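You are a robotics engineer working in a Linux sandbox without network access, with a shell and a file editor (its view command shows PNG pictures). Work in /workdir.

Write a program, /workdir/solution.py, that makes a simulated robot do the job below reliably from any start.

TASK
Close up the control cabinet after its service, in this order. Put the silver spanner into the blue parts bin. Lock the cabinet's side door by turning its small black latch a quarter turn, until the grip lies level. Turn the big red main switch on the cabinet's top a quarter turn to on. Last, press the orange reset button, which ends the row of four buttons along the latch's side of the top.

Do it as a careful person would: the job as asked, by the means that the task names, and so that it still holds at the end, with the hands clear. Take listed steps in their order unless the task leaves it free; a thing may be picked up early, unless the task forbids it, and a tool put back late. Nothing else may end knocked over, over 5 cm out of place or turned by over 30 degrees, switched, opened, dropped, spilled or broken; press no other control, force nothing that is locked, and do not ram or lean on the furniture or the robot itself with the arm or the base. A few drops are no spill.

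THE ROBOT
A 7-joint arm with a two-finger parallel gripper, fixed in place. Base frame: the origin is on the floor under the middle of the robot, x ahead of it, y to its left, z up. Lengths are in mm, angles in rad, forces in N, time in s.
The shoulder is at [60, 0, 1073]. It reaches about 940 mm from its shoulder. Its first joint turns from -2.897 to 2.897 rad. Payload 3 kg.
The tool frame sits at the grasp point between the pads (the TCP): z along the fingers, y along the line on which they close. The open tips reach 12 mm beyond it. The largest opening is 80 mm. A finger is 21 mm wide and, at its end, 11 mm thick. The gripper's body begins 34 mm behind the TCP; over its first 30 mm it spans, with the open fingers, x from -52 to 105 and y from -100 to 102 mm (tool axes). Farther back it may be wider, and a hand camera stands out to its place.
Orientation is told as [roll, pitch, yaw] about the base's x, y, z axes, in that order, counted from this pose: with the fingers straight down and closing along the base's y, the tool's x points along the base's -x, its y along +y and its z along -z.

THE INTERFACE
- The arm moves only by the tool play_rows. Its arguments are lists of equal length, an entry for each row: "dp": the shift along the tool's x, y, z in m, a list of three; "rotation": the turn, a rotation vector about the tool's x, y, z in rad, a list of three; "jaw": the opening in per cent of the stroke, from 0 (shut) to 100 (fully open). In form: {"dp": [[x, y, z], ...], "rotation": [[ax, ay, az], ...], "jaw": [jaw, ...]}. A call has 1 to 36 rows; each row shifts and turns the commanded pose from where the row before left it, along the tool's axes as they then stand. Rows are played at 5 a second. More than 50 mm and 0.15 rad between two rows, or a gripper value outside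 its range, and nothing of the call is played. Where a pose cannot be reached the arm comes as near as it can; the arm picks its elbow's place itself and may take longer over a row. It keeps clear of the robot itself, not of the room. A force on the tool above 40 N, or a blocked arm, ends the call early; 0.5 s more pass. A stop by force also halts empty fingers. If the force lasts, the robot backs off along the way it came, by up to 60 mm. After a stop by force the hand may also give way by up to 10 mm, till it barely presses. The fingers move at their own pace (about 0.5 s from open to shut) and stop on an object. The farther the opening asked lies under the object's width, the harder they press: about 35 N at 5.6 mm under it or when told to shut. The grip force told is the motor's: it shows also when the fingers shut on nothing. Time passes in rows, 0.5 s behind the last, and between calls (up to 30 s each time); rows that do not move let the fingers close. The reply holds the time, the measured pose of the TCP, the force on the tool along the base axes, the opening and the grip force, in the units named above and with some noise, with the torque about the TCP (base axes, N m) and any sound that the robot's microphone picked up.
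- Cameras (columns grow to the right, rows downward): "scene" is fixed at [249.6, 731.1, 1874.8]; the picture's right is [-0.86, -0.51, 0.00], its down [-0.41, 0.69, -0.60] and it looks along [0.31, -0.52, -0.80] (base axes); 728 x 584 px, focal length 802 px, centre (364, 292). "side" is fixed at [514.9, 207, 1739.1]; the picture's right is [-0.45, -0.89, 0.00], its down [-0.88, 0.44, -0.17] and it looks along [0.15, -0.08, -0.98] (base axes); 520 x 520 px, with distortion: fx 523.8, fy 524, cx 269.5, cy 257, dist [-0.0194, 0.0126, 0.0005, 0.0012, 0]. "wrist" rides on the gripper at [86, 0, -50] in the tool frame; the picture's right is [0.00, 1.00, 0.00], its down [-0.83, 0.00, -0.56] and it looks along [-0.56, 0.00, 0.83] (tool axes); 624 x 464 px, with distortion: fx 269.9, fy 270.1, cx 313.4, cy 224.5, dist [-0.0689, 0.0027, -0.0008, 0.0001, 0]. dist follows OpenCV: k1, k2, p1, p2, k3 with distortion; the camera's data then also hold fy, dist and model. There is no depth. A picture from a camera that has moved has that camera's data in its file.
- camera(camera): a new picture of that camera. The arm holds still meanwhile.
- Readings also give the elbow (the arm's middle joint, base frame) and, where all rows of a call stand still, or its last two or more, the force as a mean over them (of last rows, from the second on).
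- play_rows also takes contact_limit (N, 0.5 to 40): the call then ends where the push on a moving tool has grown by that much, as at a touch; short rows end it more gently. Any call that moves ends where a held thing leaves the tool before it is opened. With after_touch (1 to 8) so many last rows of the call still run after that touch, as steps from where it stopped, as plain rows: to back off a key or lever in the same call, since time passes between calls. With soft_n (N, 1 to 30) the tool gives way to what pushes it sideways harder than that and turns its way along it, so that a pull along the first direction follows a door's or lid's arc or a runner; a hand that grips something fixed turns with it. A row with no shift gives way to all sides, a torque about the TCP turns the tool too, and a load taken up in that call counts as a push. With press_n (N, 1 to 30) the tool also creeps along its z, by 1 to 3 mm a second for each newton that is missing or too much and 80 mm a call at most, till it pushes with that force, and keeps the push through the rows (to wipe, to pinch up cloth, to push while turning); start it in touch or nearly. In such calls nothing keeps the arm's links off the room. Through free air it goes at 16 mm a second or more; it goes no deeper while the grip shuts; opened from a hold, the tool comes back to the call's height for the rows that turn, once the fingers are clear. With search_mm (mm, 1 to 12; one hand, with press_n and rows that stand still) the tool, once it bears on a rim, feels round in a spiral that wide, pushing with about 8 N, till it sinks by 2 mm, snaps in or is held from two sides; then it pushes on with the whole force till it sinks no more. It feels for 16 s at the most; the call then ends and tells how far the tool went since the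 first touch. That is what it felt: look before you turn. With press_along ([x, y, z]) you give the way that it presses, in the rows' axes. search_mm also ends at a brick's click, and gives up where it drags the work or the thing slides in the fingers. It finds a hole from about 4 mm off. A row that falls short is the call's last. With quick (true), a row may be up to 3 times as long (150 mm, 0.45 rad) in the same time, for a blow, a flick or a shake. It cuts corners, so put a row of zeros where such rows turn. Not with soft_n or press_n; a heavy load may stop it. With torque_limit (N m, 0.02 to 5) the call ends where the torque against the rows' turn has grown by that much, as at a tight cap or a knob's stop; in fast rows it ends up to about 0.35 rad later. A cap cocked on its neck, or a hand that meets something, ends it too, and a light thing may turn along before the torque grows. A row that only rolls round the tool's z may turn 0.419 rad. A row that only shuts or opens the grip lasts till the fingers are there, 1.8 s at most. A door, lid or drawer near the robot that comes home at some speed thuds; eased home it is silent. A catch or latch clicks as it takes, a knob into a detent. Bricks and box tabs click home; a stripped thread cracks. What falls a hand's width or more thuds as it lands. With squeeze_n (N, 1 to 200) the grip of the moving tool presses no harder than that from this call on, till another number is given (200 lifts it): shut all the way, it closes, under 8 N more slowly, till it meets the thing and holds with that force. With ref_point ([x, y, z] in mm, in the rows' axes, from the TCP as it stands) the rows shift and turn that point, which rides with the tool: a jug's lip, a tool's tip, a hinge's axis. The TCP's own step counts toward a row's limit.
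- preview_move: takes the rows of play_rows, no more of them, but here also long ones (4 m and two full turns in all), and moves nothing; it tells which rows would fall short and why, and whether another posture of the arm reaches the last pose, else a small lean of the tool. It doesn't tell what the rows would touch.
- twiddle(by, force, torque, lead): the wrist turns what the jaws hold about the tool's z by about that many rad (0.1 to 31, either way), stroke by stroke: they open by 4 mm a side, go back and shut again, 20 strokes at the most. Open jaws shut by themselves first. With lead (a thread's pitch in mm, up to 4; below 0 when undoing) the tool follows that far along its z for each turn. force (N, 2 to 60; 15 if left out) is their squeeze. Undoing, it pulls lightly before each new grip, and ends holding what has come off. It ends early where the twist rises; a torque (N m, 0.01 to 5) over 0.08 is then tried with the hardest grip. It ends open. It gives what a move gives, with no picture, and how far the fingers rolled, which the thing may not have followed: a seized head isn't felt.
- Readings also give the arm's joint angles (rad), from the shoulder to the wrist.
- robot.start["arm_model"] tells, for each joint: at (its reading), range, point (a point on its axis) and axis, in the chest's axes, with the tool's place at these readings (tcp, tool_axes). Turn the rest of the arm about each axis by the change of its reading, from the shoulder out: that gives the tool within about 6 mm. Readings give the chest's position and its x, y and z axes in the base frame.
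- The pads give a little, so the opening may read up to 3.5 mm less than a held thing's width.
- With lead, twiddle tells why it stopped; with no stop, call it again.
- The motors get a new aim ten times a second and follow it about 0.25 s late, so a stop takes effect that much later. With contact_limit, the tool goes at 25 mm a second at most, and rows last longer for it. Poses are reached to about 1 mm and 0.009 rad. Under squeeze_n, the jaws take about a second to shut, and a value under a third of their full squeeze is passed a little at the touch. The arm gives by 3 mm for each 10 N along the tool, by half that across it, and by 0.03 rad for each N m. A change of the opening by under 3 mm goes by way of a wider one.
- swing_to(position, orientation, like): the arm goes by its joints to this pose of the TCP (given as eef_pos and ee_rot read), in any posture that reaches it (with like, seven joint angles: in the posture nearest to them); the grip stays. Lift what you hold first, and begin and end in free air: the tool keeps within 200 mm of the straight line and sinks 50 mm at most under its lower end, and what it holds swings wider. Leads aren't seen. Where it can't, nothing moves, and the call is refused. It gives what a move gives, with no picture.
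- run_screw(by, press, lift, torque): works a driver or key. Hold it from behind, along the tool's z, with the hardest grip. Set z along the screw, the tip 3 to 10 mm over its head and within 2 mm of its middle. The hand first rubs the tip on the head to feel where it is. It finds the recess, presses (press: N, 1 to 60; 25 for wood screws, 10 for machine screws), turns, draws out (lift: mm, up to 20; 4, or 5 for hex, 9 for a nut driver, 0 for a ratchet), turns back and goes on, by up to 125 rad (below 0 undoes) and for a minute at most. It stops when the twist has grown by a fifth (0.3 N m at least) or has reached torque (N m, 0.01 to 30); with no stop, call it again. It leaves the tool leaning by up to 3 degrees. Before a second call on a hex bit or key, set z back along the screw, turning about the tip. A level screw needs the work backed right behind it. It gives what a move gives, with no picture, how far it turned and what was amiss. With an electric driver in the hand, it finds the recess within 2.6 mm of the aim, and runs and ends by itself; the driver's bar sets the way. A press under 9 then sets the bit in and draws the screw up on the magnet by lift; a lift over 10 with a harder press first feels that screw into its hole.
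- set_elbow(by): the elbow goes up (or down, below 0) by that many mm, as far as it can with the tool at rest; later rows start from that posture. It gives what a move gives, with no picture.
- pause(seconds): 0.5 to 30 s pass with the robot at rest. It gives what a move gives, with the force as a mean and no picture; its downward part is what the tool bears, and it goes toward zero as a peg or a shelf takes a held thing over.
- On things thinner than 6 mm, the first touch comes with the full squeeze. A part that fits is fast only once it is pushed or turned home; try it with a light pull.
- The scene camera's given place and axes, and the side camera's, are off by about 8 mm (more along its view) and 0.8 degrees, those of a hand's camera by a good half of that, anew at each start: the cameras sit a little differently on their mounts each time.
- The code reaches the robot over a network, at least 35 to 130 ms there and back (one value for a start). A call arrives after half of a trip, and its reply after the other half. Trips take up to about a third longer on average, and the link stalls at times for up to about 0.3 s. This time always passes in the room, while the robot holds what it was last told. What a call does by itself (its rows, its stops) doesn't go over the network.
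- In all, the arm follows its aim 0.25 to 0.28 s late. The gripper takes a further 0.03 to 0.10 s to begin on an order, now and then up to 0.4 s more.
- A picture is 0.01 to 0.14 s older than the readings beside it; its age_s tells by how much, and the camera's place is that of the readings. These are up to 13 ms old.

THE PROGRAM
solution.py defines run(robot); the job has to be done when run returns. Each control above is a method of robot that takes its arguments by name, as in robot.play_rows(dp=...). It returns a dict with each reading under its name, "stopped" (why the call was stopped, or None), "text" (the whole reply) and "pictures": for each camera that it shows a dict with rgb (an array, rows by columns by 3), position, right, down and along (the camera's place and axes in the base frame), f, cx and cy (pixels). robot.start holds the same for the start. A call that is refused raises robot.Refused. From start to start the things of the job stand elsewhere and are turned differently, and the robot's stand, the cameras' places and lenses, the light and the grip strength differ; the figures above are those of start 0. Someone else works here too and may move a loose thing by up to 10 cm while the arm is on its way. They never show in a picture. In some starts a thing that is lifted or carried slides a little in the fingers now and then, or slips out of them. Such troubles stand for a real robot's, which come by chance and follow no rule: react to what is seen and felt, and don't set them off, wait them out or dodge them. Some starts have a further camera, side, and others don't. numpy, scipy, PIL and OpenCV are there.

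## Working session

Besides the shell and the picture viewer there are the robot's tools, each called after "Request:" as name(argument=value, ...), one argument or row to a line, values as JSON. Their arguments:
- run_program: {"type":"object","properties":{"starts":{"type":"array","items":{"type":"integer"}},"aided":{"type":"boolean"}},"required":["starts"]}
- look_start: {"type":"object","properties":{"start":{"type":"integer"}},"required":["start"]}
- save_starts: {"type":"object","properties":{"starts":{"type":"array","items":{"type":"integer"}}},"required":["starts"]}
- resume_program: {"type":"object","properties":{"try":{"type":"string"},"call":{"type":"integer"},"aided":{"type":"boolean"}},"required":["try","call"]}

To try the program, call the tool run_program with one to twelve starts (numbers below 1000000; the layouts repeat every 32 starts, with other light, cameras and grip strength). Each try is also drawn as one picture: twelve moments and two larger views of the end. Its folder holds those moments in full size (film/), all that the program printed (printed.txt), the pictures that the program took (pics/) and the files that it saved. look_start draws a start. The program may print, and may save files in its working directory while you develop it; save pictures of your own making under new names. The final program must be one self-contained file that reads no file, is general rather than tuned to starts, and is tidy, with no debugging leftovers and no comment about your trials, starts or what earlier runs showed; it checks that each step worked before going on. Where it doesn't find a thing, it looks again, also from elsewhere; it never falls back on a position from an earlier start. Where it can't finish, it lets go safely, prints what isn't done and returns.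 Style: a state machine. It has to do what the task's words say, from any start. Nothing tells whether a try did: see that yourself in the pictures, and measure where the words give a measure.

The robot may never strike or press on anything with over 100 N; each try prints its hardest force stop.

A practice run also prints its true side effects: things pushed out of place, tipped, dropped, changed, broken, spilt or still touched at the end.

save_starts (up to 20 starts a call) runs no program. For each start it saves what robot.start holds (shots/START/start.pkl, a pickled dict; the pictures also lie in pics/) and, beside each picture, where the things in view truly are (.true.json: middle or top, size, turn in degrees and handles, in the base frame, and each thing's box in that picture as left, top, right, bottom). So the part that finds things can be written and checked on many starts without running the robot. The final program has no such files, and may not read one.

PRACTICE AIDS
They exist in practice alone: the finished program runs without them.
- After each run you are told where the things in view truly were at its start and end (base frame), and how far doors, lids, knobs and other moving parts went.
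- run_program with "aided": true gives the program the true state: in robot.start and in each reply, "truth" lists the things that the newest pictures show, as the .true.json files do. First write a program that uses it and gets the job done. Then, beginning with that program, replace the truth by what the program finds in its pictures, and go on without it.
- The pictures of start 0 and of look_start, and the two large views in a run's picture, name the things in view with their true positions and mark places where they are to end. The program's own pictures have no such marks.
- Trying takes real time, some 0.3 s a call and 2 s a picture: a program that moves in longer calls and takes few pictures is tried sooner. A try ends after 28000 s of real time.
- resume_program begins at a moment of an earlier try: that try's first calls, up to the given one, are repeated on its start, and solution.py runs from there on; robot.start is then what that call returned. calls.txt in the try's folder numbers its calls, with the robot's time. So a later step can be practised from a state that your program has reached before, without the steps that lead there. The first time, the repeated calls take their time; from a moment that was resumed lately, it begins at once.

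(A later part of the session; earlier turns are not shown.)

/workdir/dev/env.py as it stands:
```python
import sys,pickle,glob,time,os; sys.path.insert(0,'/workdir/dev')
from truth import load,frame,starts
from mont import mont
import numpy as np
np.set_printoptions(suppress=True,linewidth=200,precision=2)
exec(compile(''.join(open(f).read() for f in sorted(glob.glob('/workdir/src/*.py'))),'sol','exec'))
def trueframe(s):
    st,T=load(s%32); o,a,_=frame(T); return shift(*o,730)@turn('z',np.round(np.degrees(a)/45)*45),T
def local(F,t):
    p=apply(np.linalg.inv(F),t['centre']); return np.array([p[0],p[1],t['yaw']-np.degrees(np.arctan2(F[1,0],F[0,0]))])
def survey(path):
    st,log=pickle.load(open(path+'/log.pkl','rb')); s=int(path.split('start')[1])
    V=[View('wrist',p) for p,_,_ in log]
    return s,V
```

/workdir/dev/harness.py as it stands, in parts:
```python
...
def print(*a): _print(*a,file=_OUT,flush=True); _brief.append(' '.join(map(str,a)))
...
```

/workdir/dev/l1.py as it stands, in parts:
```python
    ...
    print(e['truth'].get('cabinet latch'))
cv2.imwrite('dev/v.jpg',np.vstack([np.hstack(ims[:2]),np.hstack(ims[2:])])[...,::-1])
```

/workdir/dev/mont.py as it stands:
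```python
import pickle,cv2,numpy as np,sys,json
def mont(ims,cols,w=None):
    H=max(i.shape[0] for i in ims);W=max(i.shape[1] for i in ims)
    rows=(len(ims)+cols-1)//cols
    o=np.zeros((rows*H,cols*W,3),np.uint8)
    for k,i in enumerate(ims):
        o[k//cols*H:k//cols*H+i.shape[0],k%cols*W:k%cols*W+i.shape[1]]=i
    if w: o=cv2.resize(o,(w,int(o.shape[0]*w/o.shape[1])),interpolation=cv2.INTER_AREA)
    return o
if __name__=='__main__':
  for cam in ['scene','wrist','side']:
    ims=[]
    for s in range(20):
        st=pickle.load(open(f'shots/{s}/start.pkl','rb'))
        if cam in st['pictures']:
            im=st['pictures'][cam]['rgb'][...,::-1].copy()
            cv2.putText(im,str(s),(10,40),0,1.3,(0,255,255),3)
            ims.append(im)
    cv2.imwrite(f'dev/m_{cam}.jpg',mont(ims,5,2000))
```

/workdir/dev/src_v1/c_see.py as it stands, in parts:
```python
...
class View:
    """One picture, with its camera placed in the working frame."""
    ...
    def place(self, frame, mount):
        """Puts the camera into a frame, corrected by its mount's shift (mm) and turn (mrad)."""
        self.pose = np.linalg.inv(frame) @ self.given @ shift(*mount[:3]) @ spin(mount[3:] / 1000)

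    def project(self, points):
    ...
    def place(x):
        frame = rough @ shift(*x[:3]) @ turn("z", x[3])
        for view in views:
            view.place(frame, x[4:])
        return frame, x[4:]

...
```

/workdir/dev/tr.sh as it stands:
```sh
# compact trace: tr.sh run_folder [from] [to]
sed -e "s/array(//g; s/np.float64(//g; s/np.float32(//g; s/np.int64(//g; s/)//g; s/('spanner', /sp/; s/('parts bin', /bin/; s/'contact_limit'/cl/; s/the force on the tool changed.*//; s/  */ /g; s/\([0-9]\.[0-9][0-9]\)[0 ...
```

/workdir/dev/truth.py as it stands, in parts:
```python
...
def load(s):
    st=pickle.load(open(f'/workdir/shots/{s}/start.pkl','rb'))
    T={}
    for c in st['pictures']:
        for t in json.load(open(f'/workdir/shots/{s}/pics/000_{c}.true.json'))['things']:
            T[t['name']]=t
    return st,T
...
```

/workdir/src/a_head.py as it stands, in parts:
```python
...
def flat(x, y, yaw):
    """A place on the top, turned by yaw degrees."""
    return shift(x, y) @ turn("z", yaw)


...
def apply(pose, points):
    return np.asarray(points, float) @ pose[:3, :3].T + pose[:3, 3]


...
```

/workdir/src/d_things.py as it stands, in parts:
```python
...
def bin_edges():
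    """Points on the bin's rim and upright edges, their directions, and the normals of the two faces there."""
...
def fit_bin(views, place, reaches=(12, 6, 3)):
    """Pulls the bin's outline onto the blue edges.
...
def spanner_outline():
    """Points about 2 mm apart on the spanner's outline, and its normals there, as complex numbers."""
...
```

```bash
cd /workdir; sh dev/tr.sh runs/013_start28 | sed 's/ q \[.*\] t / t /' | grep -v "^ swing\|^ play_ 2 \[" | sed -n '8,60p'; echo ------; sh dev/tr.sh runs/013_start3 | sed 's/ q \[.*\] t / t /' | grep -n -B3 -A14 "^STOW" | grep -v "swing\|- play_ 2 \[" | cut -c1-220
```

```text
 pic 4 sp[ 4., 146., 4., -0., 1.] bin[-14., 336., 62., 172., 0.]
 pic 5 sp[ 4., 146., 4., -0., 1.] bin[-14., 336., 62., 172., 0.]
 find_bin [-14.02 335.77 171.76]
 find_spanner ([ 4., 145., -1.], 0.72, 1.0
CHOOSE
 plan_for ('DRAG', [-24. , 145.49, 18. ], [ 0., 0., -1.], [-90, 20, 0]
DRAG
 pic 6 sp[ 4., 146., 4., -0., 1.] bin[-14., 336., 62., 172., 0.]
 fit_bin ([-13.73, 334.63, 171.71], 1.0, 21
 find_spanner ([ 3., 145., -2.], 0.64, 1.0
 play_ 5 {cl: 5} [-25.4 145.4 78.6] F [-0.2, 0.2, -0.8] T 0.02 open 0.2 t 38.3 
 pic 7 sp[ 4., 146., 4., -0., 1.] bin[-14., 336., 62., 172., 0.]
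 fit_bin ([-14.02, 335.77, 171.76], 0.0, 0
 find_spanner ([ 2. , 145. , -2.5], 0.78, 1.0
 play_ 3 {cl: 5} [-23.5 145.8 25.8] F [-0.5, -0.4, -0.4] T 0.02 open 0.2 t 41.4 
 play_ 11 {cl: 3} [-23.6 146.1 18.4] F [-0.3, -0.1, 0.1] T 0.06 open 0.2 t 43.9 ["stopped in row 10: 
 play_ 20 {'press_n': 6} [-111.9 165.4 18.5] F [0.0, -1.2, 5.4] T 0.03 open 0.2 t 48.4 MOVED spanner [-44. 73. 0.]
 play_ 9 [-113.5 167. 212.8] F [0.3, 0.0, 0.2] T 0.01 open 0.2 t 50.8 
 pic 8 sp[-79., 166., 4., 1., 1.] bin[-14., 336., 62., 172., 0.]
 find_spanner ([-75., 164., -1.], 0.81, 0.67
CHOOSE
 plan_for ('GRASP', [-122.99, 164.84, 15.94], [ 0.64, -0.01, -0.77], None
GRASP
 pic 9 sp[-79., 166., 4., 1., 1.] bin[-14., 336., 62., 172., 0.]
 fit_bin ([-14.16, 336.07, 171.87], 0.90, 61
 find_spanner ([-73., 164., 0.], 0.79, 0.68
 play_ 5 {cl: 5} [-125.4 165.2 76.4] F [-0.2, 0.8, -0.1] T 0.02 open 29.9 t 66.8 
 pic 10 sp[-79., 166., 4., 1., 1.] bin[-14., 336., 62., 172., 0.]
 fit_bin ([-33.1 , 323.4 , 183.12], 0.64, 17
 play_ 7 [-121.1 165.9 216.6] F [0.3, 0.3, 0.1] T 0.02 open 29.9 t 68.8 
SURVEY
 pic 11 sp[-79., 166., 4., 1., 1.] bin[-14., 336., 62., 172., 0.]
 pic 12 sp[-79., 166., 4., 1., 1.] bin[-14., 336., 62., 172., 0.]
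 pic 13 sp[-79., 166., 4., 1., 1.] bin[-14., 336., 62., 172., 0.]
 pic 14 sp[-79., 166., 4., 1., 1.] bin[-14., 336., 62., 172., 0.]
 pic 15 sp[-79., 166., 4., 1., 1.] bin[-14., 336., 62., 172., 0.]
 find_bin [-14.17 335.88 171.8 ]
 find_spanner ([-77., 165., -1.], 0.73, 0.66
CHOOSE
 plan_for ('GRASP', [-124.99, 165.84, 15.94], [ 0.64, -0.01, -0.77], None
GRASP
 pic 16 sp[-79., 166., 4., 1., 1.] bin[-14., 336., 62., 172., 0.]
 fit_bin ([-14.3 , 336.11, 171.84], 0.86, 61
 find_spanner ([-75., 164., 0.], 0.80, 0.67
 play_ 5 {cl: 5} [-126.7 167.9 75.7] F [-1.0, -0.2, 0.2] T 0.04 open 29.9 t 103.2 
 pic 17 sp[-79., 166., 4., 1., 1.] bin[-14., 336., 62., 172., 0.]
 fit_bin ([-32.83, 323.71, 182.71], 0.62, 16
 play_ 7 [-125. 166. 215.4] F [0.0, -0.9, 0.3] T 0.01 open 29.9 t 105.3 
SURVEY
 pic 18 sp[-79., 166., 4., 1., 1.] bin[-14., 336., 62., 172., 0.]
 pic 19 sp[-79., 166., 4., 1., 1.] bin[-14., 336., 62., 172., 0.]
 pic 20 sp[-79., 166., 4., 1., 1.] bin[-14., 336., 62., 172., 0.]
 pic 21 sp[-79., 166., 4., 1., 1.] bin[-14., 336., 62., 172., 0.]
------
70- play_ 2 {'squeeze_n': 200} [-15.5 222.1 14.6] F [-0.4, 0.2, -0.4] T 0.05 open 16.9 t 84.5 
71- play_ 2 {'squeeze_n': 200} [-15.5 222.1 14.6] F [-1.0, 0.7, -0.6] T 0.05 open 16.9 t 85.5 
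72:STOW
73- play_ 33 [-14.9 223. 151.6] F [-1.4, 0.6, 2.1] T 0.06 open 0.1 t 87.7 ['stopped in row 8: the held thing left the tool; the commanded pose is now the measu
75-CHECK_BIN
76- play_ 4 [-15.6 222.5 211.7] F [-0.7, 0.5, 0.6] T 0.03 open 40.0 t 90.3 
79- pic 15 sp[ 45., 142., 4., -109., 1.] bin[-31., 403., 62., 66., 0.]
80- fit_bin ([-31.26, 403.66, 66.18], 0.73, 61
81- spanner_in_bin False
82-SURVEY
85- pic 16 sp[ 45., 142., 4., -109., 1.] bin[-31., 403., 62., 66., 0.]
--
115- play_ 2 {'squeeze_n': 200} [30.1 99. 16.7] F [1.1, -0.2, 1.6] T 0.06 open 13.9 t 137.6 ['stops so far: 1, the hardest at 40 N', 'stopped in row 2: the forc
116- play_ 2 {'squeeze_n': 200} [29.9 99. 16.7] F [-0.2, -0.7, 0.4] T 0.04 open 13.9 t 138.5 ['stops so far: 1, the hardest at 40 N'] 
117:STOW
118- play_ 32 [29.3 98.2 58.5] F [0.1, 0.8, 2.9] T 0.02 open 0.0 t 139.9 ['stops so far: 1, the hardest at 40 N', 'stopped in row 4: the held thing left the too
120-CHECK_BIN
121- play_ 8 [ 29.6 97.8 214.1] F [-0.2, 0.2, 0.4] T 0.03 open 40.0 t 143.3 ['stops so far: 1, the hardest at 40 N'] 
124- pic 23 sp[ 53., 134., 4., -107., 1.] bin[-31., 403., 62., 66., 0.]
125- fit_bin ([-31.53, 403.74, 66.25], 0.77, 61
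126- spanner_in_bin False
127-SURVEY
130- pic 24 sp[ 53., 134., 4., -107., 1.] bin[-31., 403., 62., 66., 0.]
--
160- play_ 2 {'squeeze_n': 200} [38.7 90.7 16.7] F [-0.2, 0.0, 4.7] T 0.05 open 14.2 t 190.6 ['stops so far: 1, the hardest at 40 N'] 
161- play_ 2 {'squeeze_n': 200} [38.8 90.6 16.7] F [-0.1, 0.0, 3.9] T 0.01 open 14.2 t 191.6 ['stops so far: 1, the hardest at 40 N'] 
162:STOW
163- play_ 31 [39.5 91.3 56.2] F [0.6, 1.0, 1.5] T 0.04 open 0.4 t 193.0 ['stops so far: 1, the hardest at 40 N', 'stopped in row 4: the held thing left the too
165-CHECK_BIN
166- play_ 8 [ 40.5 91.4 211.8] F [0.1, -0.1, -0.3] T 0.03 open 40.1 t 196.4 ['stops so far: 1, the hardest at 40 N'] 
169- pic 31 sp[ 62., 127., 4., -103., 1.] bin[-31., 403., 62., 66., 0.]
170- fit_bin ([-31.12, 403.67, 66.27], 0.75, 61
171- spanner_in_bin False
172-SURVEY
175- pic 32 sp[ 62., 127., 4., -103., 1.] bin[-31., 403., 62., 66., 0.]
--
205- play_ 2 {'squeeze_n': 200} [ 73.2 173.6 15.6] F [0.3, 0.9, -0.9] T 0.08 open 11.7 t 241.7 ['stops so far: 1, the hardest at 40 N'] 
206- play_ 2 {'squeeze_n': 200} [ 73.2 173.6 15.6] F [0.7, 0.2, -0.2] T 0.07 open 11.7 t 242.7 ['stops so far: 1, the hardest at 40 N'] 
207:STOW
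208- play_ 30 [ -1.4 374.6 225.5] F [-0.1, -0.4, -0.9] T 0.02 open 11.7 t 249.7 ['stops so far: 1, the hardest at 40 N'] inhand [49. -0. -5.] vs [48. 0. -6.] tilt
209- pic 39 sp[ -39., 388., 196., -195., 30.] bin[-31., 403., 62., 66., 0.]
210- fit_bin ([-35.75, 405.15, 66.69], 0.64, 34
211- play_ 3 {cl: 4} [ -0.7 374.4 159. ] F [0.1, -0.2, -0.9] T 0.04 open 11.7 t 253.1 ['stops so far: 1, the hardest at 40 N'] inhand [50. -1. -5.] vs [48. 0. -6
213-CHECK_BIN
214- play_ 4 [ -1.8 374.3 215. ] F [-0.9, 0.2, 0.1] T 0.02 open 39.5 t 255.7 ['stops so far: 1, the hardest at 40 N'] 
217- pic 40 sp[ -32., 384., 8., -205., 1.] bin[-31., 403., 62., 66., 0.]
218- fit_bin ([-31.47, 403.58, 66.26], 0.75, 61
219- spanner_in_bin True
220-RETURN_BIN
221-REACH_LATCH
```

```bash
cd /workdir; sh dev/tr.sh runs/013_start3 | sed 's/ q \[.*\] t / t /' | sed -n '16,120p' | grep -v "swing\|^ play_ 2 \[\|^ pic 1[6-9]\|^ pic [89]\|^ pic 1[01]" | cut -c1-170; cat > dev/pics.py <<'E'
from env import *
L=pickle.load(open(sys.argv[1]+'/log.pkl','rb')); ims=[]
for k in map(int,sys.argv[2:]):
    e=L[k]; v=View(e['pic']); v.place(e['frame'],e['mount']); im=v.rgb.copy()
    if e['bin'] is not None:
        for p in v.project(apply(flat(*e['bin']),list(bin_edges())[0])): cv2.circle(im,tuple(p.astype(int).tolist()),1,(255,255,0),-1)
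    if e['spanner'] is not None:
        o=spanner_outline()[0][::2]; o=np.column_stack([o.real,o.imag,0*o.real+4])
        for p in v.project(apply(flat(*e['spanner']) if e['held'] is None else e['pose']@e['held'],o)): cv2.circle(im,tuple(p.astype(int).tolist()),0,(255,0,0),-1)
    cv2.putText(im,f"{k} {e['state']}",(5,20),0,.6,(255,0,255),2); ims.append(im)
cv2.imwrite('dev/v.jpg',mont(ims,2 if len(ims)<5 else 3,None if len(ims)<5 else 1560)[...,::-1])
E
OMP_NUM_THREADS=1 python dev/pics.py runs/013_start3 13 14 22 39; cp dev/v.jpg dev/v2.jpg; OMP_NUM_THREADS=1 python dev/pics.py runs/013_start28 9 10
```

```text
 pic 4 sp[ -17., 200., 4., -142., 1.] bin[-31., 403., 62., 66., 0.]
 pic 5 sp[ -17., 200., 4., -142., 1.] bin[-31., 403., 62., 66., 0.]
 find_bin [-31.68 403.58 66.53]
 find_spanner ([-16. , 201. , 217.5], 0.72, 1.0
CHOOSE
 plan_for ('GRASP', [-44.56, 179.08, 12. ], [ 0., 0., -1.], None
GRASP
 pic 6 sp[ -17., 200., 4., -142., 1.] bin[-31., 403., 62., 66., 0.]
 fit_bin ([-31.22, 404.11, 70.15], 0.93, 16
 find_spanner ([-15., 202., 217.], 0.68, 1.0
 play_ 6 {cl: 5} [-43.4 179. 72. ] F [0.8, 0.0, -0.5] T 0.03 open 29.4 t 40.1 MOVED spanner [-9. 62. 0.]
 pic 7 sp[ 21., 250., 4., -142., 1.] bin[-31., 403., 62., 66., 0.]
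 fit_bin ([-31.68, 403.58, 66.53], 0.0, 0
 find_spanner ([-13., 205., 218.], 0.21, 0.41
 play_ 7 [-43.5 178.2 213.5] F [0.6, -1.0, -0.7] T 0.05 open 29.4 t 42.3 
SURVEY
 pic 12 sp[ 21., 250., 4., -142., 1.] bin[-31., 403., 62., 66., 0.]
 find_bin [-31.67 403.91 66.41]
 find_spanner ([ 22., 252., 218.], 0.69, 1.0
CHOOSE
 plan_for ('GRASP', [-15.82, 222.45, 13.64], [ 0.14, 0.11, -0.98], None
GRASP
 pic 13 sp[ 21., 250., 4., -142., 1.] bin[-31., 403., 62., 66., 0.]
 fit_bin ([-31.65, 403.39, 66.6 ], 0.95, 20
 find_spanner ([ 22., 252., 218.], 0.71, 1.0
 play_ 6 {cl: 5} [-14.3 222.3 75. ] F [0.5, -0.6, -0.8] T 0.04 open 29.4 t 76.7 
 pic 14 sp[ 21., 250., 4., -142., 1.] bin[-31., 403., 62., 66., 0.]
 fit_bin ([-31.67, 403.91, 66.41], 0.0, 0
 find_spanner ([ 18., 249., 218.], 0.67, 0.54
 play_ 3 {cl: 5} [-16.2 222.1 22.2] F [-0.4, -0.5, -0.4] T 0.04 open 29.4 t 79.8 
 play_ 11 {cl: 3} [-16.5 222.3 13.4] F [0.2, -1.2, 1.1] T 0.03 open 29.4 t 82.4 ["stopped in row 10: 
 play_ 2 {'squeeze_n': 200} [-15.5 222.1 14.6] F [-0.4, 0.2, -0.4] T 0.05 open 16.9 t 84.5 
 play_ 2 {'squeeze_n': 200} [-15.5 222.1 14.6] F [-1.0, 0.7, -0.6] T 0.05 open 16.9 t 85.5 
STOW
 play_ 33 [-14.9 223. 151.6] F [-1.4, 0.6, 2.1] T 0.06 open 0.1 t 87.7 ['stopped in row 8: the held thing left the tool; the commanded pose is now the measu
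CHECK_BIN
 play_ 4 [-15.6 222.5 211.7] F [-0.7, 0.5, 0.6] T 0.03 open 40.0 t 90.3 
 pic 15 sp[ 45., 142., 4., -109., 1.] bin[-31., 403., 62., 66., 0.]
 fit_bin ([-31.26, 403.66, 66.18], 0.73, 61
 spanner_in_bin False
SURVEY
 pic 20 sp[ 45., 142., 4., -109., 1.] bin[-31., 403., 62., 66., 0.]
 find_bin [-31.41 403.69 66.88]
 find_spanner ([ 45., 143., 250.], 0.67, 0.93
CHOOSE
 plan_for ('GRASP', [28.58, 97.89, 13.64], [-0.06, -0.16, -0.98], None
GRASP
 pic 21 sp[ 45., 142., 4., -109., 1.] bin[-31., 403., 62., 66., 0.]
 fit_bin ([-31.41, 403.69, 66.88], 0.0, 0
 find_spanner ([ 45. , 143. , 250.5], 0.75, 0.80
 play_ 6 {cl: 5} [28.9 99. 74.5] F [-0.8, -0.6, -0.7] T 0.02 open 30.0 t 130.1 
 pic 22 sp[ 45., 142., 4., -109., 1.] bin[-31., 403., 62., 66., 0.]
 fit_bin ([-31.41, 403.69, 66.88], 0.0, 0
 find_spanner ([ 42., 139., 252.], 0.73, 0.28
 play_ 3 {cl: 5} [28. 97.2 21. ] F [-0.4, -0.9, 0.2] T 0.02 open 30.0 t 133.2 
 play_ 11 {cl: 3} [28.4 98.2 13.3] F [-1.2, 0.3, -0.2] T 0.01 open 30.0 t 135.6 ["stopped in row 9: 
 play_ 2 {'squeeze_n': 200} [30.1 99. 16.7] F [1.1, -0.2, 1.6] T 0.06 open 13.9 t 137.6 ['stops so far: 1, the hardest at 40 N', 'stopped in row 2: the forc
 play_ 2 {'squeeze_n': 200} [29.9 99. 16.7] F [-0.2, -0.7, 0.4] T 0.04 open 13.9 t 138.5 ['stops so far: 1, the hardest at 40 N'] 
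STOW
 play_ 32 [29.3 98.2 58.5] F [0.1, 0.8, 2.9] T 0.02 open 0.0 t 139.9 ['stops so far: 1, the hardest at 40 N', 'stopped in row 4: the held thing left the too
CHECK_BIN
```

View /workdir/dev/v2.jpg

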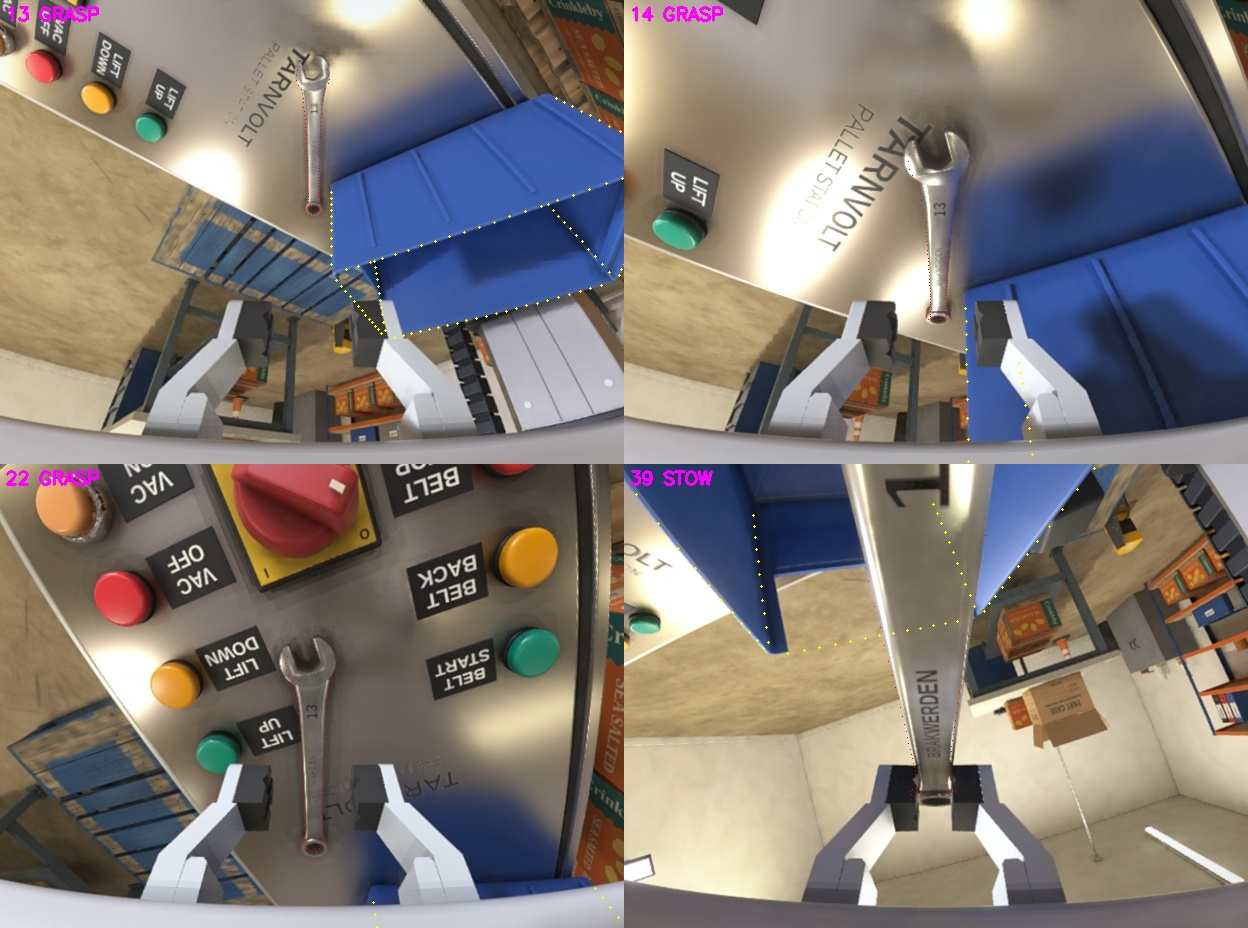

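View /workdir/dev/v.jpg

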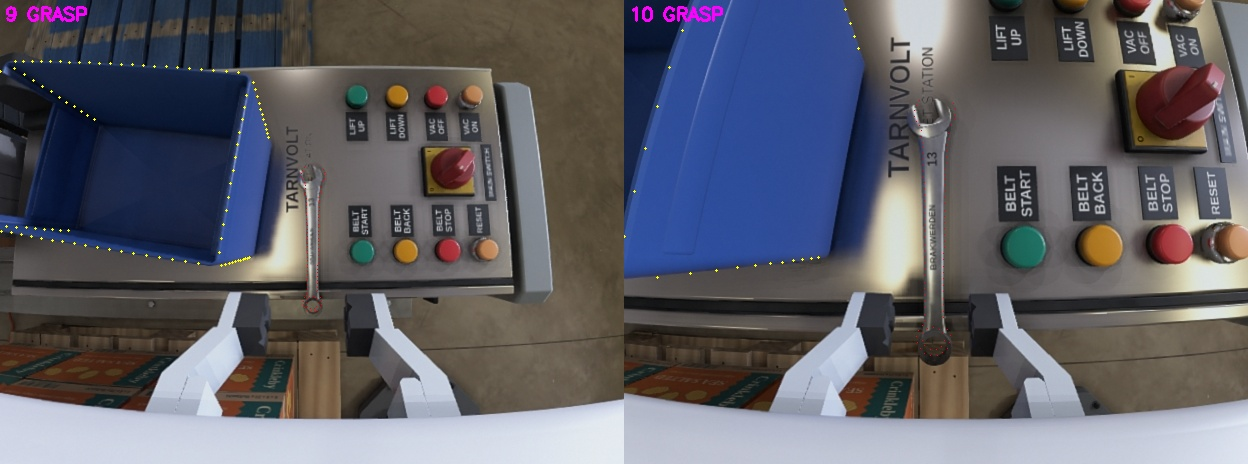

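```bash
cd /workdir; grep -h "plan_for\|squeeze_n.: 200\|inhand" runs/013_start{9,12,24,15}/trace.txt | sed -e 's/array(//g; s/ q \[.*\] t / t /; s/  */ /g' | grep -v "^ play_ 2 \[" | awk '/plan_for/{print;next} /inhand/{sub(/.*inhand/,"  inhand");print}' | uniq; echo; sh dev/tr.sh runs/013_start24 | grep -v "swing\|^ play_ 2 \[" | sed 's/ q \[.*\] t / t /'| grep -v "^ pic" | sed -n '3,40p'; echo; sh dev/tr.sh runs/013_start9 | sed -n '/^CHECK_BIN/,/^REACH_SWITCH/p' | grep -v "swing\|^ pic" | sed 's/F \[[^]]*\] T [0-9.]* //' | awk '/^REACH_LATCH/{f=1} f||!/^ play_/' | cut -c1-175
```

```text
 plan_for ('SLIDE_BIN', [ -0.04, 196.36, 113. ]), [ 0., 0., -1.]), [ 0, 90, 0]))
 plan_for ('GRASP', [ 27.99, 160.37, 12. ]), [ 0., 0., -1.]), None)
  inhand [-25. -0. 8.] vs [-24. 0. 9.] tilt 39 vs 40
  inhand [-25. -1. 9.] vs [-24. 0. 9.] tilt 39 vs 40
 plan_for ('DRAG', [-39.99, 152.73, 18. ]), [ 0., 0., -1.]), [-70, 20, 0]))
 plan_for ('GRASP', [-106.98, 173.26, 15.94]), [ 0.64, -0.02, -0.77]), None)
  inhand [24. -1. 37.] vs [29. 0. 42.] tilt 31 vs 30
  inhand [23. -1. 38.] vs [29. 0. 42.] tilt 31 vs 30
 plan_for ('GRASP', [-109.9 , 202.97, 12. ]), [ 0., 0., -1.]), None)
  inhand [-46. 1. 9.] vs [-48. 0. 9.] tilt 51 vs 51
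  inhand [-45. 1. 11.] vs [-48. 0. 9.] tilt 11 vs 15
  inhand [-45. 1. 12.] vs [-48. 0. 9.] tilt 6 vs 10
  inhand [-45. 1. 12.] vs [-48. 0. 9.] tilt 53 vs 51
 plan_for ('GRASP', [ 19.15, 149.23, 12. ]), [ 0., 0., -1.]), None)
  inhand [-47. 1. 9.] vs [-48. -1. 9.] tilt 39 vs 39
  inhand [-46. 1. 8.] vs [-48. -1. 9.] tilt 41 vs 40

SURVEY
 find_bin None
SURVEY
 find_bin None
SURVEY
 find_bin [ 11.43 379.91 70.9 ]
 find_spanner ([-64., 217., 17.], 0.69, 0.74
CHOOSE
 plan_for ('GRASP', [-109.9 , 202.97, 12. ], [ 0., 0., -1.], None
GRASP
 fit_bin ([ 10.71, 380.57, 69.84], 1.0, 16
 find_spanner ([-61., 217., 18.], 0.64, 0.75
 play_ 6 {cl: 5} [-109.8 202.5 71.8] F [0.7, 0.4, -0.1] T 0.01 open 30.2 t 83.9 
 fit_bin ([ 11.43, 379.91, 70.9 ], 0.0, 0
 find_spanner ([-65. , 215. , 15.5], 0.70, 0.27
 play_ 3 {cl: 5} [-109. 202.8 18.7] F [-0.2, -0.2, -0.5] T 0.02 open 30.2 t 87.1 
 play_ 11 {cl: 3} [-109.7 202.9 12.4] F [0.4, 1.0, 0.3] T 0.03 open 30.2 t 89.5 ["stopped in row 9: 
 play_ 2 {'squeeze_n': 200} [-110. 202.5 13. ] F [0.8, -0.4, -0.7] T 0.03 open 11.6 t 91.9 
 play_ 2 {'squeeze_n': 200} [-110. 202.6 13. ] F [-0.7, 0.6, 1.2] T 0.02 open 11.6 t 93.0 
STOW
 play_ 23 [-37.3 363.7 241.1] F [0.7, 0.0, -0.9] T 0.06 open 11.6 t 98.3 inhand [-46. 1. 9.] vs [-48. 0. 9.] tilt 51 vs 51
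 fit_bin ([ 8.86, 377.54, 68.95], 0.25, 27
 play_ 18 [-110.2 290.7 309.4] F [0.2, 0.6, 0.6] T 0.09 open 11.6 t 102.8 inhand [-45. 1. 11.] vs [-48. 0. 9.] tilt 11 vs 15
 play_ 14 [ -9.7 231.5 349.3] F [0.2, 0.5, -0.4] T 0.09 open 11.6 t 106.5 inhand [-45. 1. 12.] vs [-48. 0. 9.] tilt 6 vs 10
 find_bin None
STOW
 play_ 22 [ 37.5 337.5 242. ] F [-0.1, 1.0, 0.2] T 0.03 open 11.6 t 112.5 inhand [-45. 1. 12.] vs [-48. 0. 9.] tilt 53 vs 51
 fit_bin ([ 11.8 , 380.1 , 70.08], 0.85, 27
 play_ 4 {cl: 4} [ 36.8 337.8 156.9] F [0.0, 1.0, -2.1] T 0.08 open 11.6 t 116.9 inhand [-45. 1. 12.] vs [-48. 0. 9.] tilt 53 vs 51
CHECK_BIN
 play_ 4 [ 39. 337.8 214.9] F [0.7, -0.4, -0.2] T 0.03 open 40.1 t 119.6 
 fit_bin ([ 11.83, 379.95, 70.75], 0.80, 63
 spanner_in_bin True
RETURN_BIN
REACH_LATCH
 preview None
 play_ 12 [-202.2 43.5 -131. ] F [0.1, 0.2, 0.7] T 0.01 open 31.9 t 138.3 
 play_ 3 [-202.5 -26.5 -130.1] F [1.3, -0.2, -0.7] T 0.04 open 31.9 t 139.6 

CHECK_BIN
 fit_bin ([ 27.7 , 361.09, 90.5 ], 0.90, 53
 spanner_in_bin True
RETURN_BIN
 fit_bin ([ 27.7 , 359.74, 90.14], 0.96, 32
 fit_bin ([ 27.9 , 359.54, 90.26], 0.92, 25
CHECK_BIN
 fit_bin ([ 28.34, 272.36, 90.77], 0.92, 52
 spanner_in_bin False
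SURVEY
 find_bin [ 28.59 272.16 90.2 ]
 find_spanner ([-98., 263., 92.], 0.41, 0.94
CHECK_BIN
 fit_bin ([ 29.83, 271.94, 90.95], 0.89, 49
 spanner_in_bin False
SURVEY
 find_bin [ 28.76 271.85 89.96]
 find_spanner ([-13., 557., 0.], 0.38, 1.0
CHECK_BIN
 fit_bin ([ 28.02, 272.83, 90.79], 0.84, 63
 spanner_in_bin True
RETURN_BIN
REACH_LATCH
 play_ 2 [-99.9 -0.2 300.2] open 34.1 q [ 0.7 -0. -0.2 2.2 -0. 1. 0.2] t 208.4 
 play_ 2 [-202.7 44.5 239.7] open 31.6 q [ 1. 0.1 0.1 2.7 -2. 1.4 -0.3] t 213.0 
 preview row 2, 3, 4, 5, 6, 7, 8 (row 2: the arm would meet the robot's body; short by 85.0 mm and 0.0 rad; another posture of the arm reaches the last pose
 preview row 2, 3, 4, 5, 6, 7, 8 (row 2: the arm would meet the robot's body; short by 89.0 mm and 0.0 rad; another posture of the arm reaches the last pose
 preview row 3, 4, 5, 6, 7 (row 3: the arm would meet the robot's body; short by 69.0 mm and 0.0 rad; another posture of the arm reaches the last pose
 preview row 3, 4, 5, 6 (row 3: the arm would meet the robot's body; short by 32.0 mm and 0.0 rad; another posture of the arm reaches the last pose
 play_ 6 [-205.4 60.1 239.6] open 31.6 q [ 1.1 0.3 0.1 2.4 -1.5 1.6 -0.5] t 215.2 
 play_ 12 [-203.8 61.2 -128.4] open 31.6 q [ 1.1 1.3 0. 1.7 -1.5 1.6 -0.1] t 218.2 
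 play_ 3 [-202.4 -6.8 -126.9] open 31.6 q [ 1.1 1.3 0. 1.9 -1.5 1.6 0. ] t 219.2 ["out of reach, approached as far as the arm can: row 2 (row 2: the arm would meet
 play_ 2 [-202.2 -6.3 -127.8] open 31.6 q [ 1.1 1.3 0. 1.9 -1.5 1.6 0. ] t 220.0 ["out of reach, approached as far as the arm can: row 1 (row 1: the arm would meet 
 play_ 3 [-203.8 61.2 -130.4] open 31.6 q [ 1.1 1.4 0. 1.7 -1.5 1.6 -0.1] t 221.2 
 play_ 12 [-206. 62.1 238.8] open 31.6 q [ 1.1 0.3 0.1 2.4 -1.5 1.6 -0.5] t 224.2 
REACH_LATCH
 play_ 2 [-99.8 -0. 299.4] open 31.6 q [ 0.7 -0. -0.1 2.2 0. 1. 0.2] t 228.1 
 play_ 2 [-202.8 44.1 240.1] open 31.6 q [ 0.9 0.1 0.2 2.7 -2. 1.4 -0.3] t 232.7 
 preview row 2, 3, 4, 5, 6, 7, 8 (row 2: the arm would meet the robot's body; short by 87.0 mm and 0.0 rad; another posture of the arm reaches the last pose
 preview row 2, 3, 4, 5, 6, 7, 8 (row 2: the arm would meet the robot's body; short by 92.0 mm and 0.0 rad; another posture of the arm reaches the last pose
 preview row 3, 4, 5, 6, 7 (row 3: the arm would meet the robot's body; short by 70.0 mm and 0.0 rad; another posture of the arm reaches the last pose
 preview row 3, 4, 5, 6 (row 3: the arm would meet the robot's body; short by 32.0 mm and 0.0 rad; another posture of the arm reaches the last pose
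 play_ 6 [-205.5 60.2 240. ] open 31.6 q [ 1. 0.3 0.2 2.4 -1.5 1.7 -0.5] t 234.9 
 play_ 12 [-204.4 59.2 -130.4] open 31.6 q [ 1.1 1.4 0.1 1.7 -1.6 1.7 -0.1] t 237.9 
 play_ 3 [-203.2 -4.8 -130.3] open 31.6 q [ 1. 1.3 0.1 1.9 -1.6 1.7 0. ] t 239.0 ["out of reach, approached as far as the arm can: row 2 (row 2: the arm would meet 
 play_ 2 [-203.7 -6. -130.3] open 31.6 q [ 1. 1.3 0.1 1.9 -1.6 1.7 0. ] t 239.8 ["out of reach, approached as far as the arm can: row 1 (row 1: the arm would meet th
 play_ 3 [-204.5 61.4 -128.1] open 31.6 q [ 1.1 1.4 0.1 1.7 -1.6 1.7 -0.1] t 241.0 
 play_ 12 [-204.2 63. 239. ] open 31.6 q [ 1. 0.3 0.2 2.4 -1.5 1.7 -0.5] t 244.0 
REACH_LATCH
 play_ 2 [-100. -0.6 300. ] open 31.6 q [ 0.5 -0. -0. 2.2 0. 1. 0.2] t 247.8 
 play_ 2 [-203.5 44.3 240.6] open 31.6 q [ 1. 0.1 0.1 2.7 -2. 1.4 -0.3] t 252.4 
 preview row 2, 3, 4, 5, 6, 7, 8 (row 2: the arm would meet the robot's body; short by 85.0 mm and 0.0 rad; another posture of the arm reaches the last pose
 preview row 2, 3, 4, 5, 6, 7, 8 (row 2: the arm would meet the robot's body; short by 89.0 mm and 0.0 rad; another posture of the arm reaches the last pose
 preview row 3, 4, 5, 6, 7 (row 3: the arm would meet the robot's body; short by 69.0 mm and 0.0 rad; another posture of the arm reaches the last pose
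 preview row 3, 4, 5, 6 (row 3: the arm would meet the robot's body; short by 32.0 mm and 0.0 rad; another posture of the arm reaches the last pose
 play_ 6 [-202.9 59.5 239.7] open 31.6 q [ 1.1 0.3 0.1 2.4 -1.5 1.6 -0.5] t 254.6 
 play_ 12 [-205.3 59.6 -130.3] open 31.6 q [ 1.1 1.4 0. 1.7 -1.5 1.6 -0.1] t 257.6 
 play_ 3 [-203.9 -5.3 -129.2] open 31.6 q [ 1.1 1.3 0. 1.9 -1.5 1.6 0. ] t 258.9 
TURN_LATCH
 read_grip 0.0
 play_ 2 [-203.9 -5.2 -129.2] open 31.6 q [ 1.1 1.3 0. 1.9 -1.5 1.6 0. ] t 260.2 
 play_ 2 {cl: 6} [-177. -20.8 -128.3] open 31.6 q [ 1.1 1.3 -0. 1.9 -1.6 1.5 0. ] t 262.2 
 play_ 2 {'squeeze_n': 15} [-178. -22.4 -128.5] open 15.0 q [ 1.1 1.3 -0. 1.9 -1.6 1.5 0. ] t 264.5 
 play_ 2 {'squeeze_n': 15} [-178. -22.4 -128.5] open 15.0 q [ 1.1 1.3 -0. 1.9 -1.6 1.5 0. ] t 265.5 
 play_ 24 {'torque_limit': 0.8} [-182.1 -20.7 -129.9] open 9.7 q [ 1.1 1.3 -0. 1.9 -1.6 1.5 1.6] t 270.9 
 play_ 2 [-182. -20.7 -129.8] open 31.8 q [ 1.1 1.3 -0. 1.9 -1.6 1.5 1.6] t 272.7 
 play_ 2 [-186.9 -17.4 -129.7] open 31.8 q [ 1.1 1.3 -0. 1.9 -1.6 1.6 1.6] t 273.5 ["out of reach, approached as far as the arm can: row 1 (row 1: the arm would meet
TURN_LATCH
 read_grip 90.0
 play_ 2 [-186.9 -17.6 -129.8] open 31.8 q [ 1.1 1.3 -0. 1.9 -1.6 1.6 1.6] t 274.5 ["out of reach, approached as far as the arm can: row 1 (row 1: the arm would mee
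 play_ 4 [-202.1 62.8 -130.7] open 31.8 q [ 1.2 1.4 0. 1.7 -1.5 1.6 1.5] t 276.0 
 play_ 12 [-204.7 59.9 239.4] open 31.8 q [ 1.1 0.3 0.1 2.4 -1.5 1.6 1.1] t 279.0 
REACH_SWITCH
```

```bash
cd /workdir; OMP_NUM_THREADS=1 python - <<'E'
import sys; sys.path.insert(0,'dev')
from env import *
L=pickle.load(open('runs/013_start9/log.pkl','rb')); print([(i,e['state']) for i,e in enumerate(L) if e['state']=='CHECK_BIN'])
L=pickle.load(open('runs/013_start24/log.pkl','rb')); V=[]
for e in L[:6]:
    v=View(e['pic']); v.place(L[6]['frame'],L[6]['mount']); V.append(v)
t=local(L[6]['frame'],L[5]['truth']['parts bin']); print(t, fit_bin(V,t))
for v in V: print(fit_bin([v],t,(3,)))
ims=[]
for v in V[3:]:
    im=v.rgb.copy()
    for p in v.project(apply(flat(*t),list(bin_edges())[0])): cv2.circle(im,tuple(p.astype(int).tolist()),1,(255,255,0),-1)
    ims.append(im)
ims+=[np.dstack([np.clip(v.blue*400,0,255).astype(np.uint8)]*3) for v in V[3:]]
cv2.imwrite('dev/v2.jpg',mont(ims,3,1560)[...,::-1])
E
OMP_NUM_THREADS=1 python dev/pics.py runs/013_start9 16 19 25 31
```

```text
[(16, 'CHECK_BIN'), (19, 'CHECK_BIN'), (25, 'CHECK_BIN'), (31, 'CHECK_BIN')]
[  11.23  380.26 -108.74] (array([  11.75,  380.81, -109.36]), np.float64(0.7911392405063291), np.int64(158))
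(array([  11.23,  380.26, -108.74]), np.float64(0.0), np.int64(0))
(array([  11.23,  380.26, -108.74]), np.float64(0.0), np.int64(0))
(array([  11.27,  379.64, -109.12]), np.float64(0.8333333333333334), np.int64(10))
(array([  12.24,  379.68, -107.94]), np.float64(1.0), np.int64(21))
(array([   9.42,  381.97, -110.51]), np.float64(0.8070175438596491), np.int64(57))
(array([  11.06,  381.33, -109.31]), np.float64(0.7571428571428571), np.int64(70))
```

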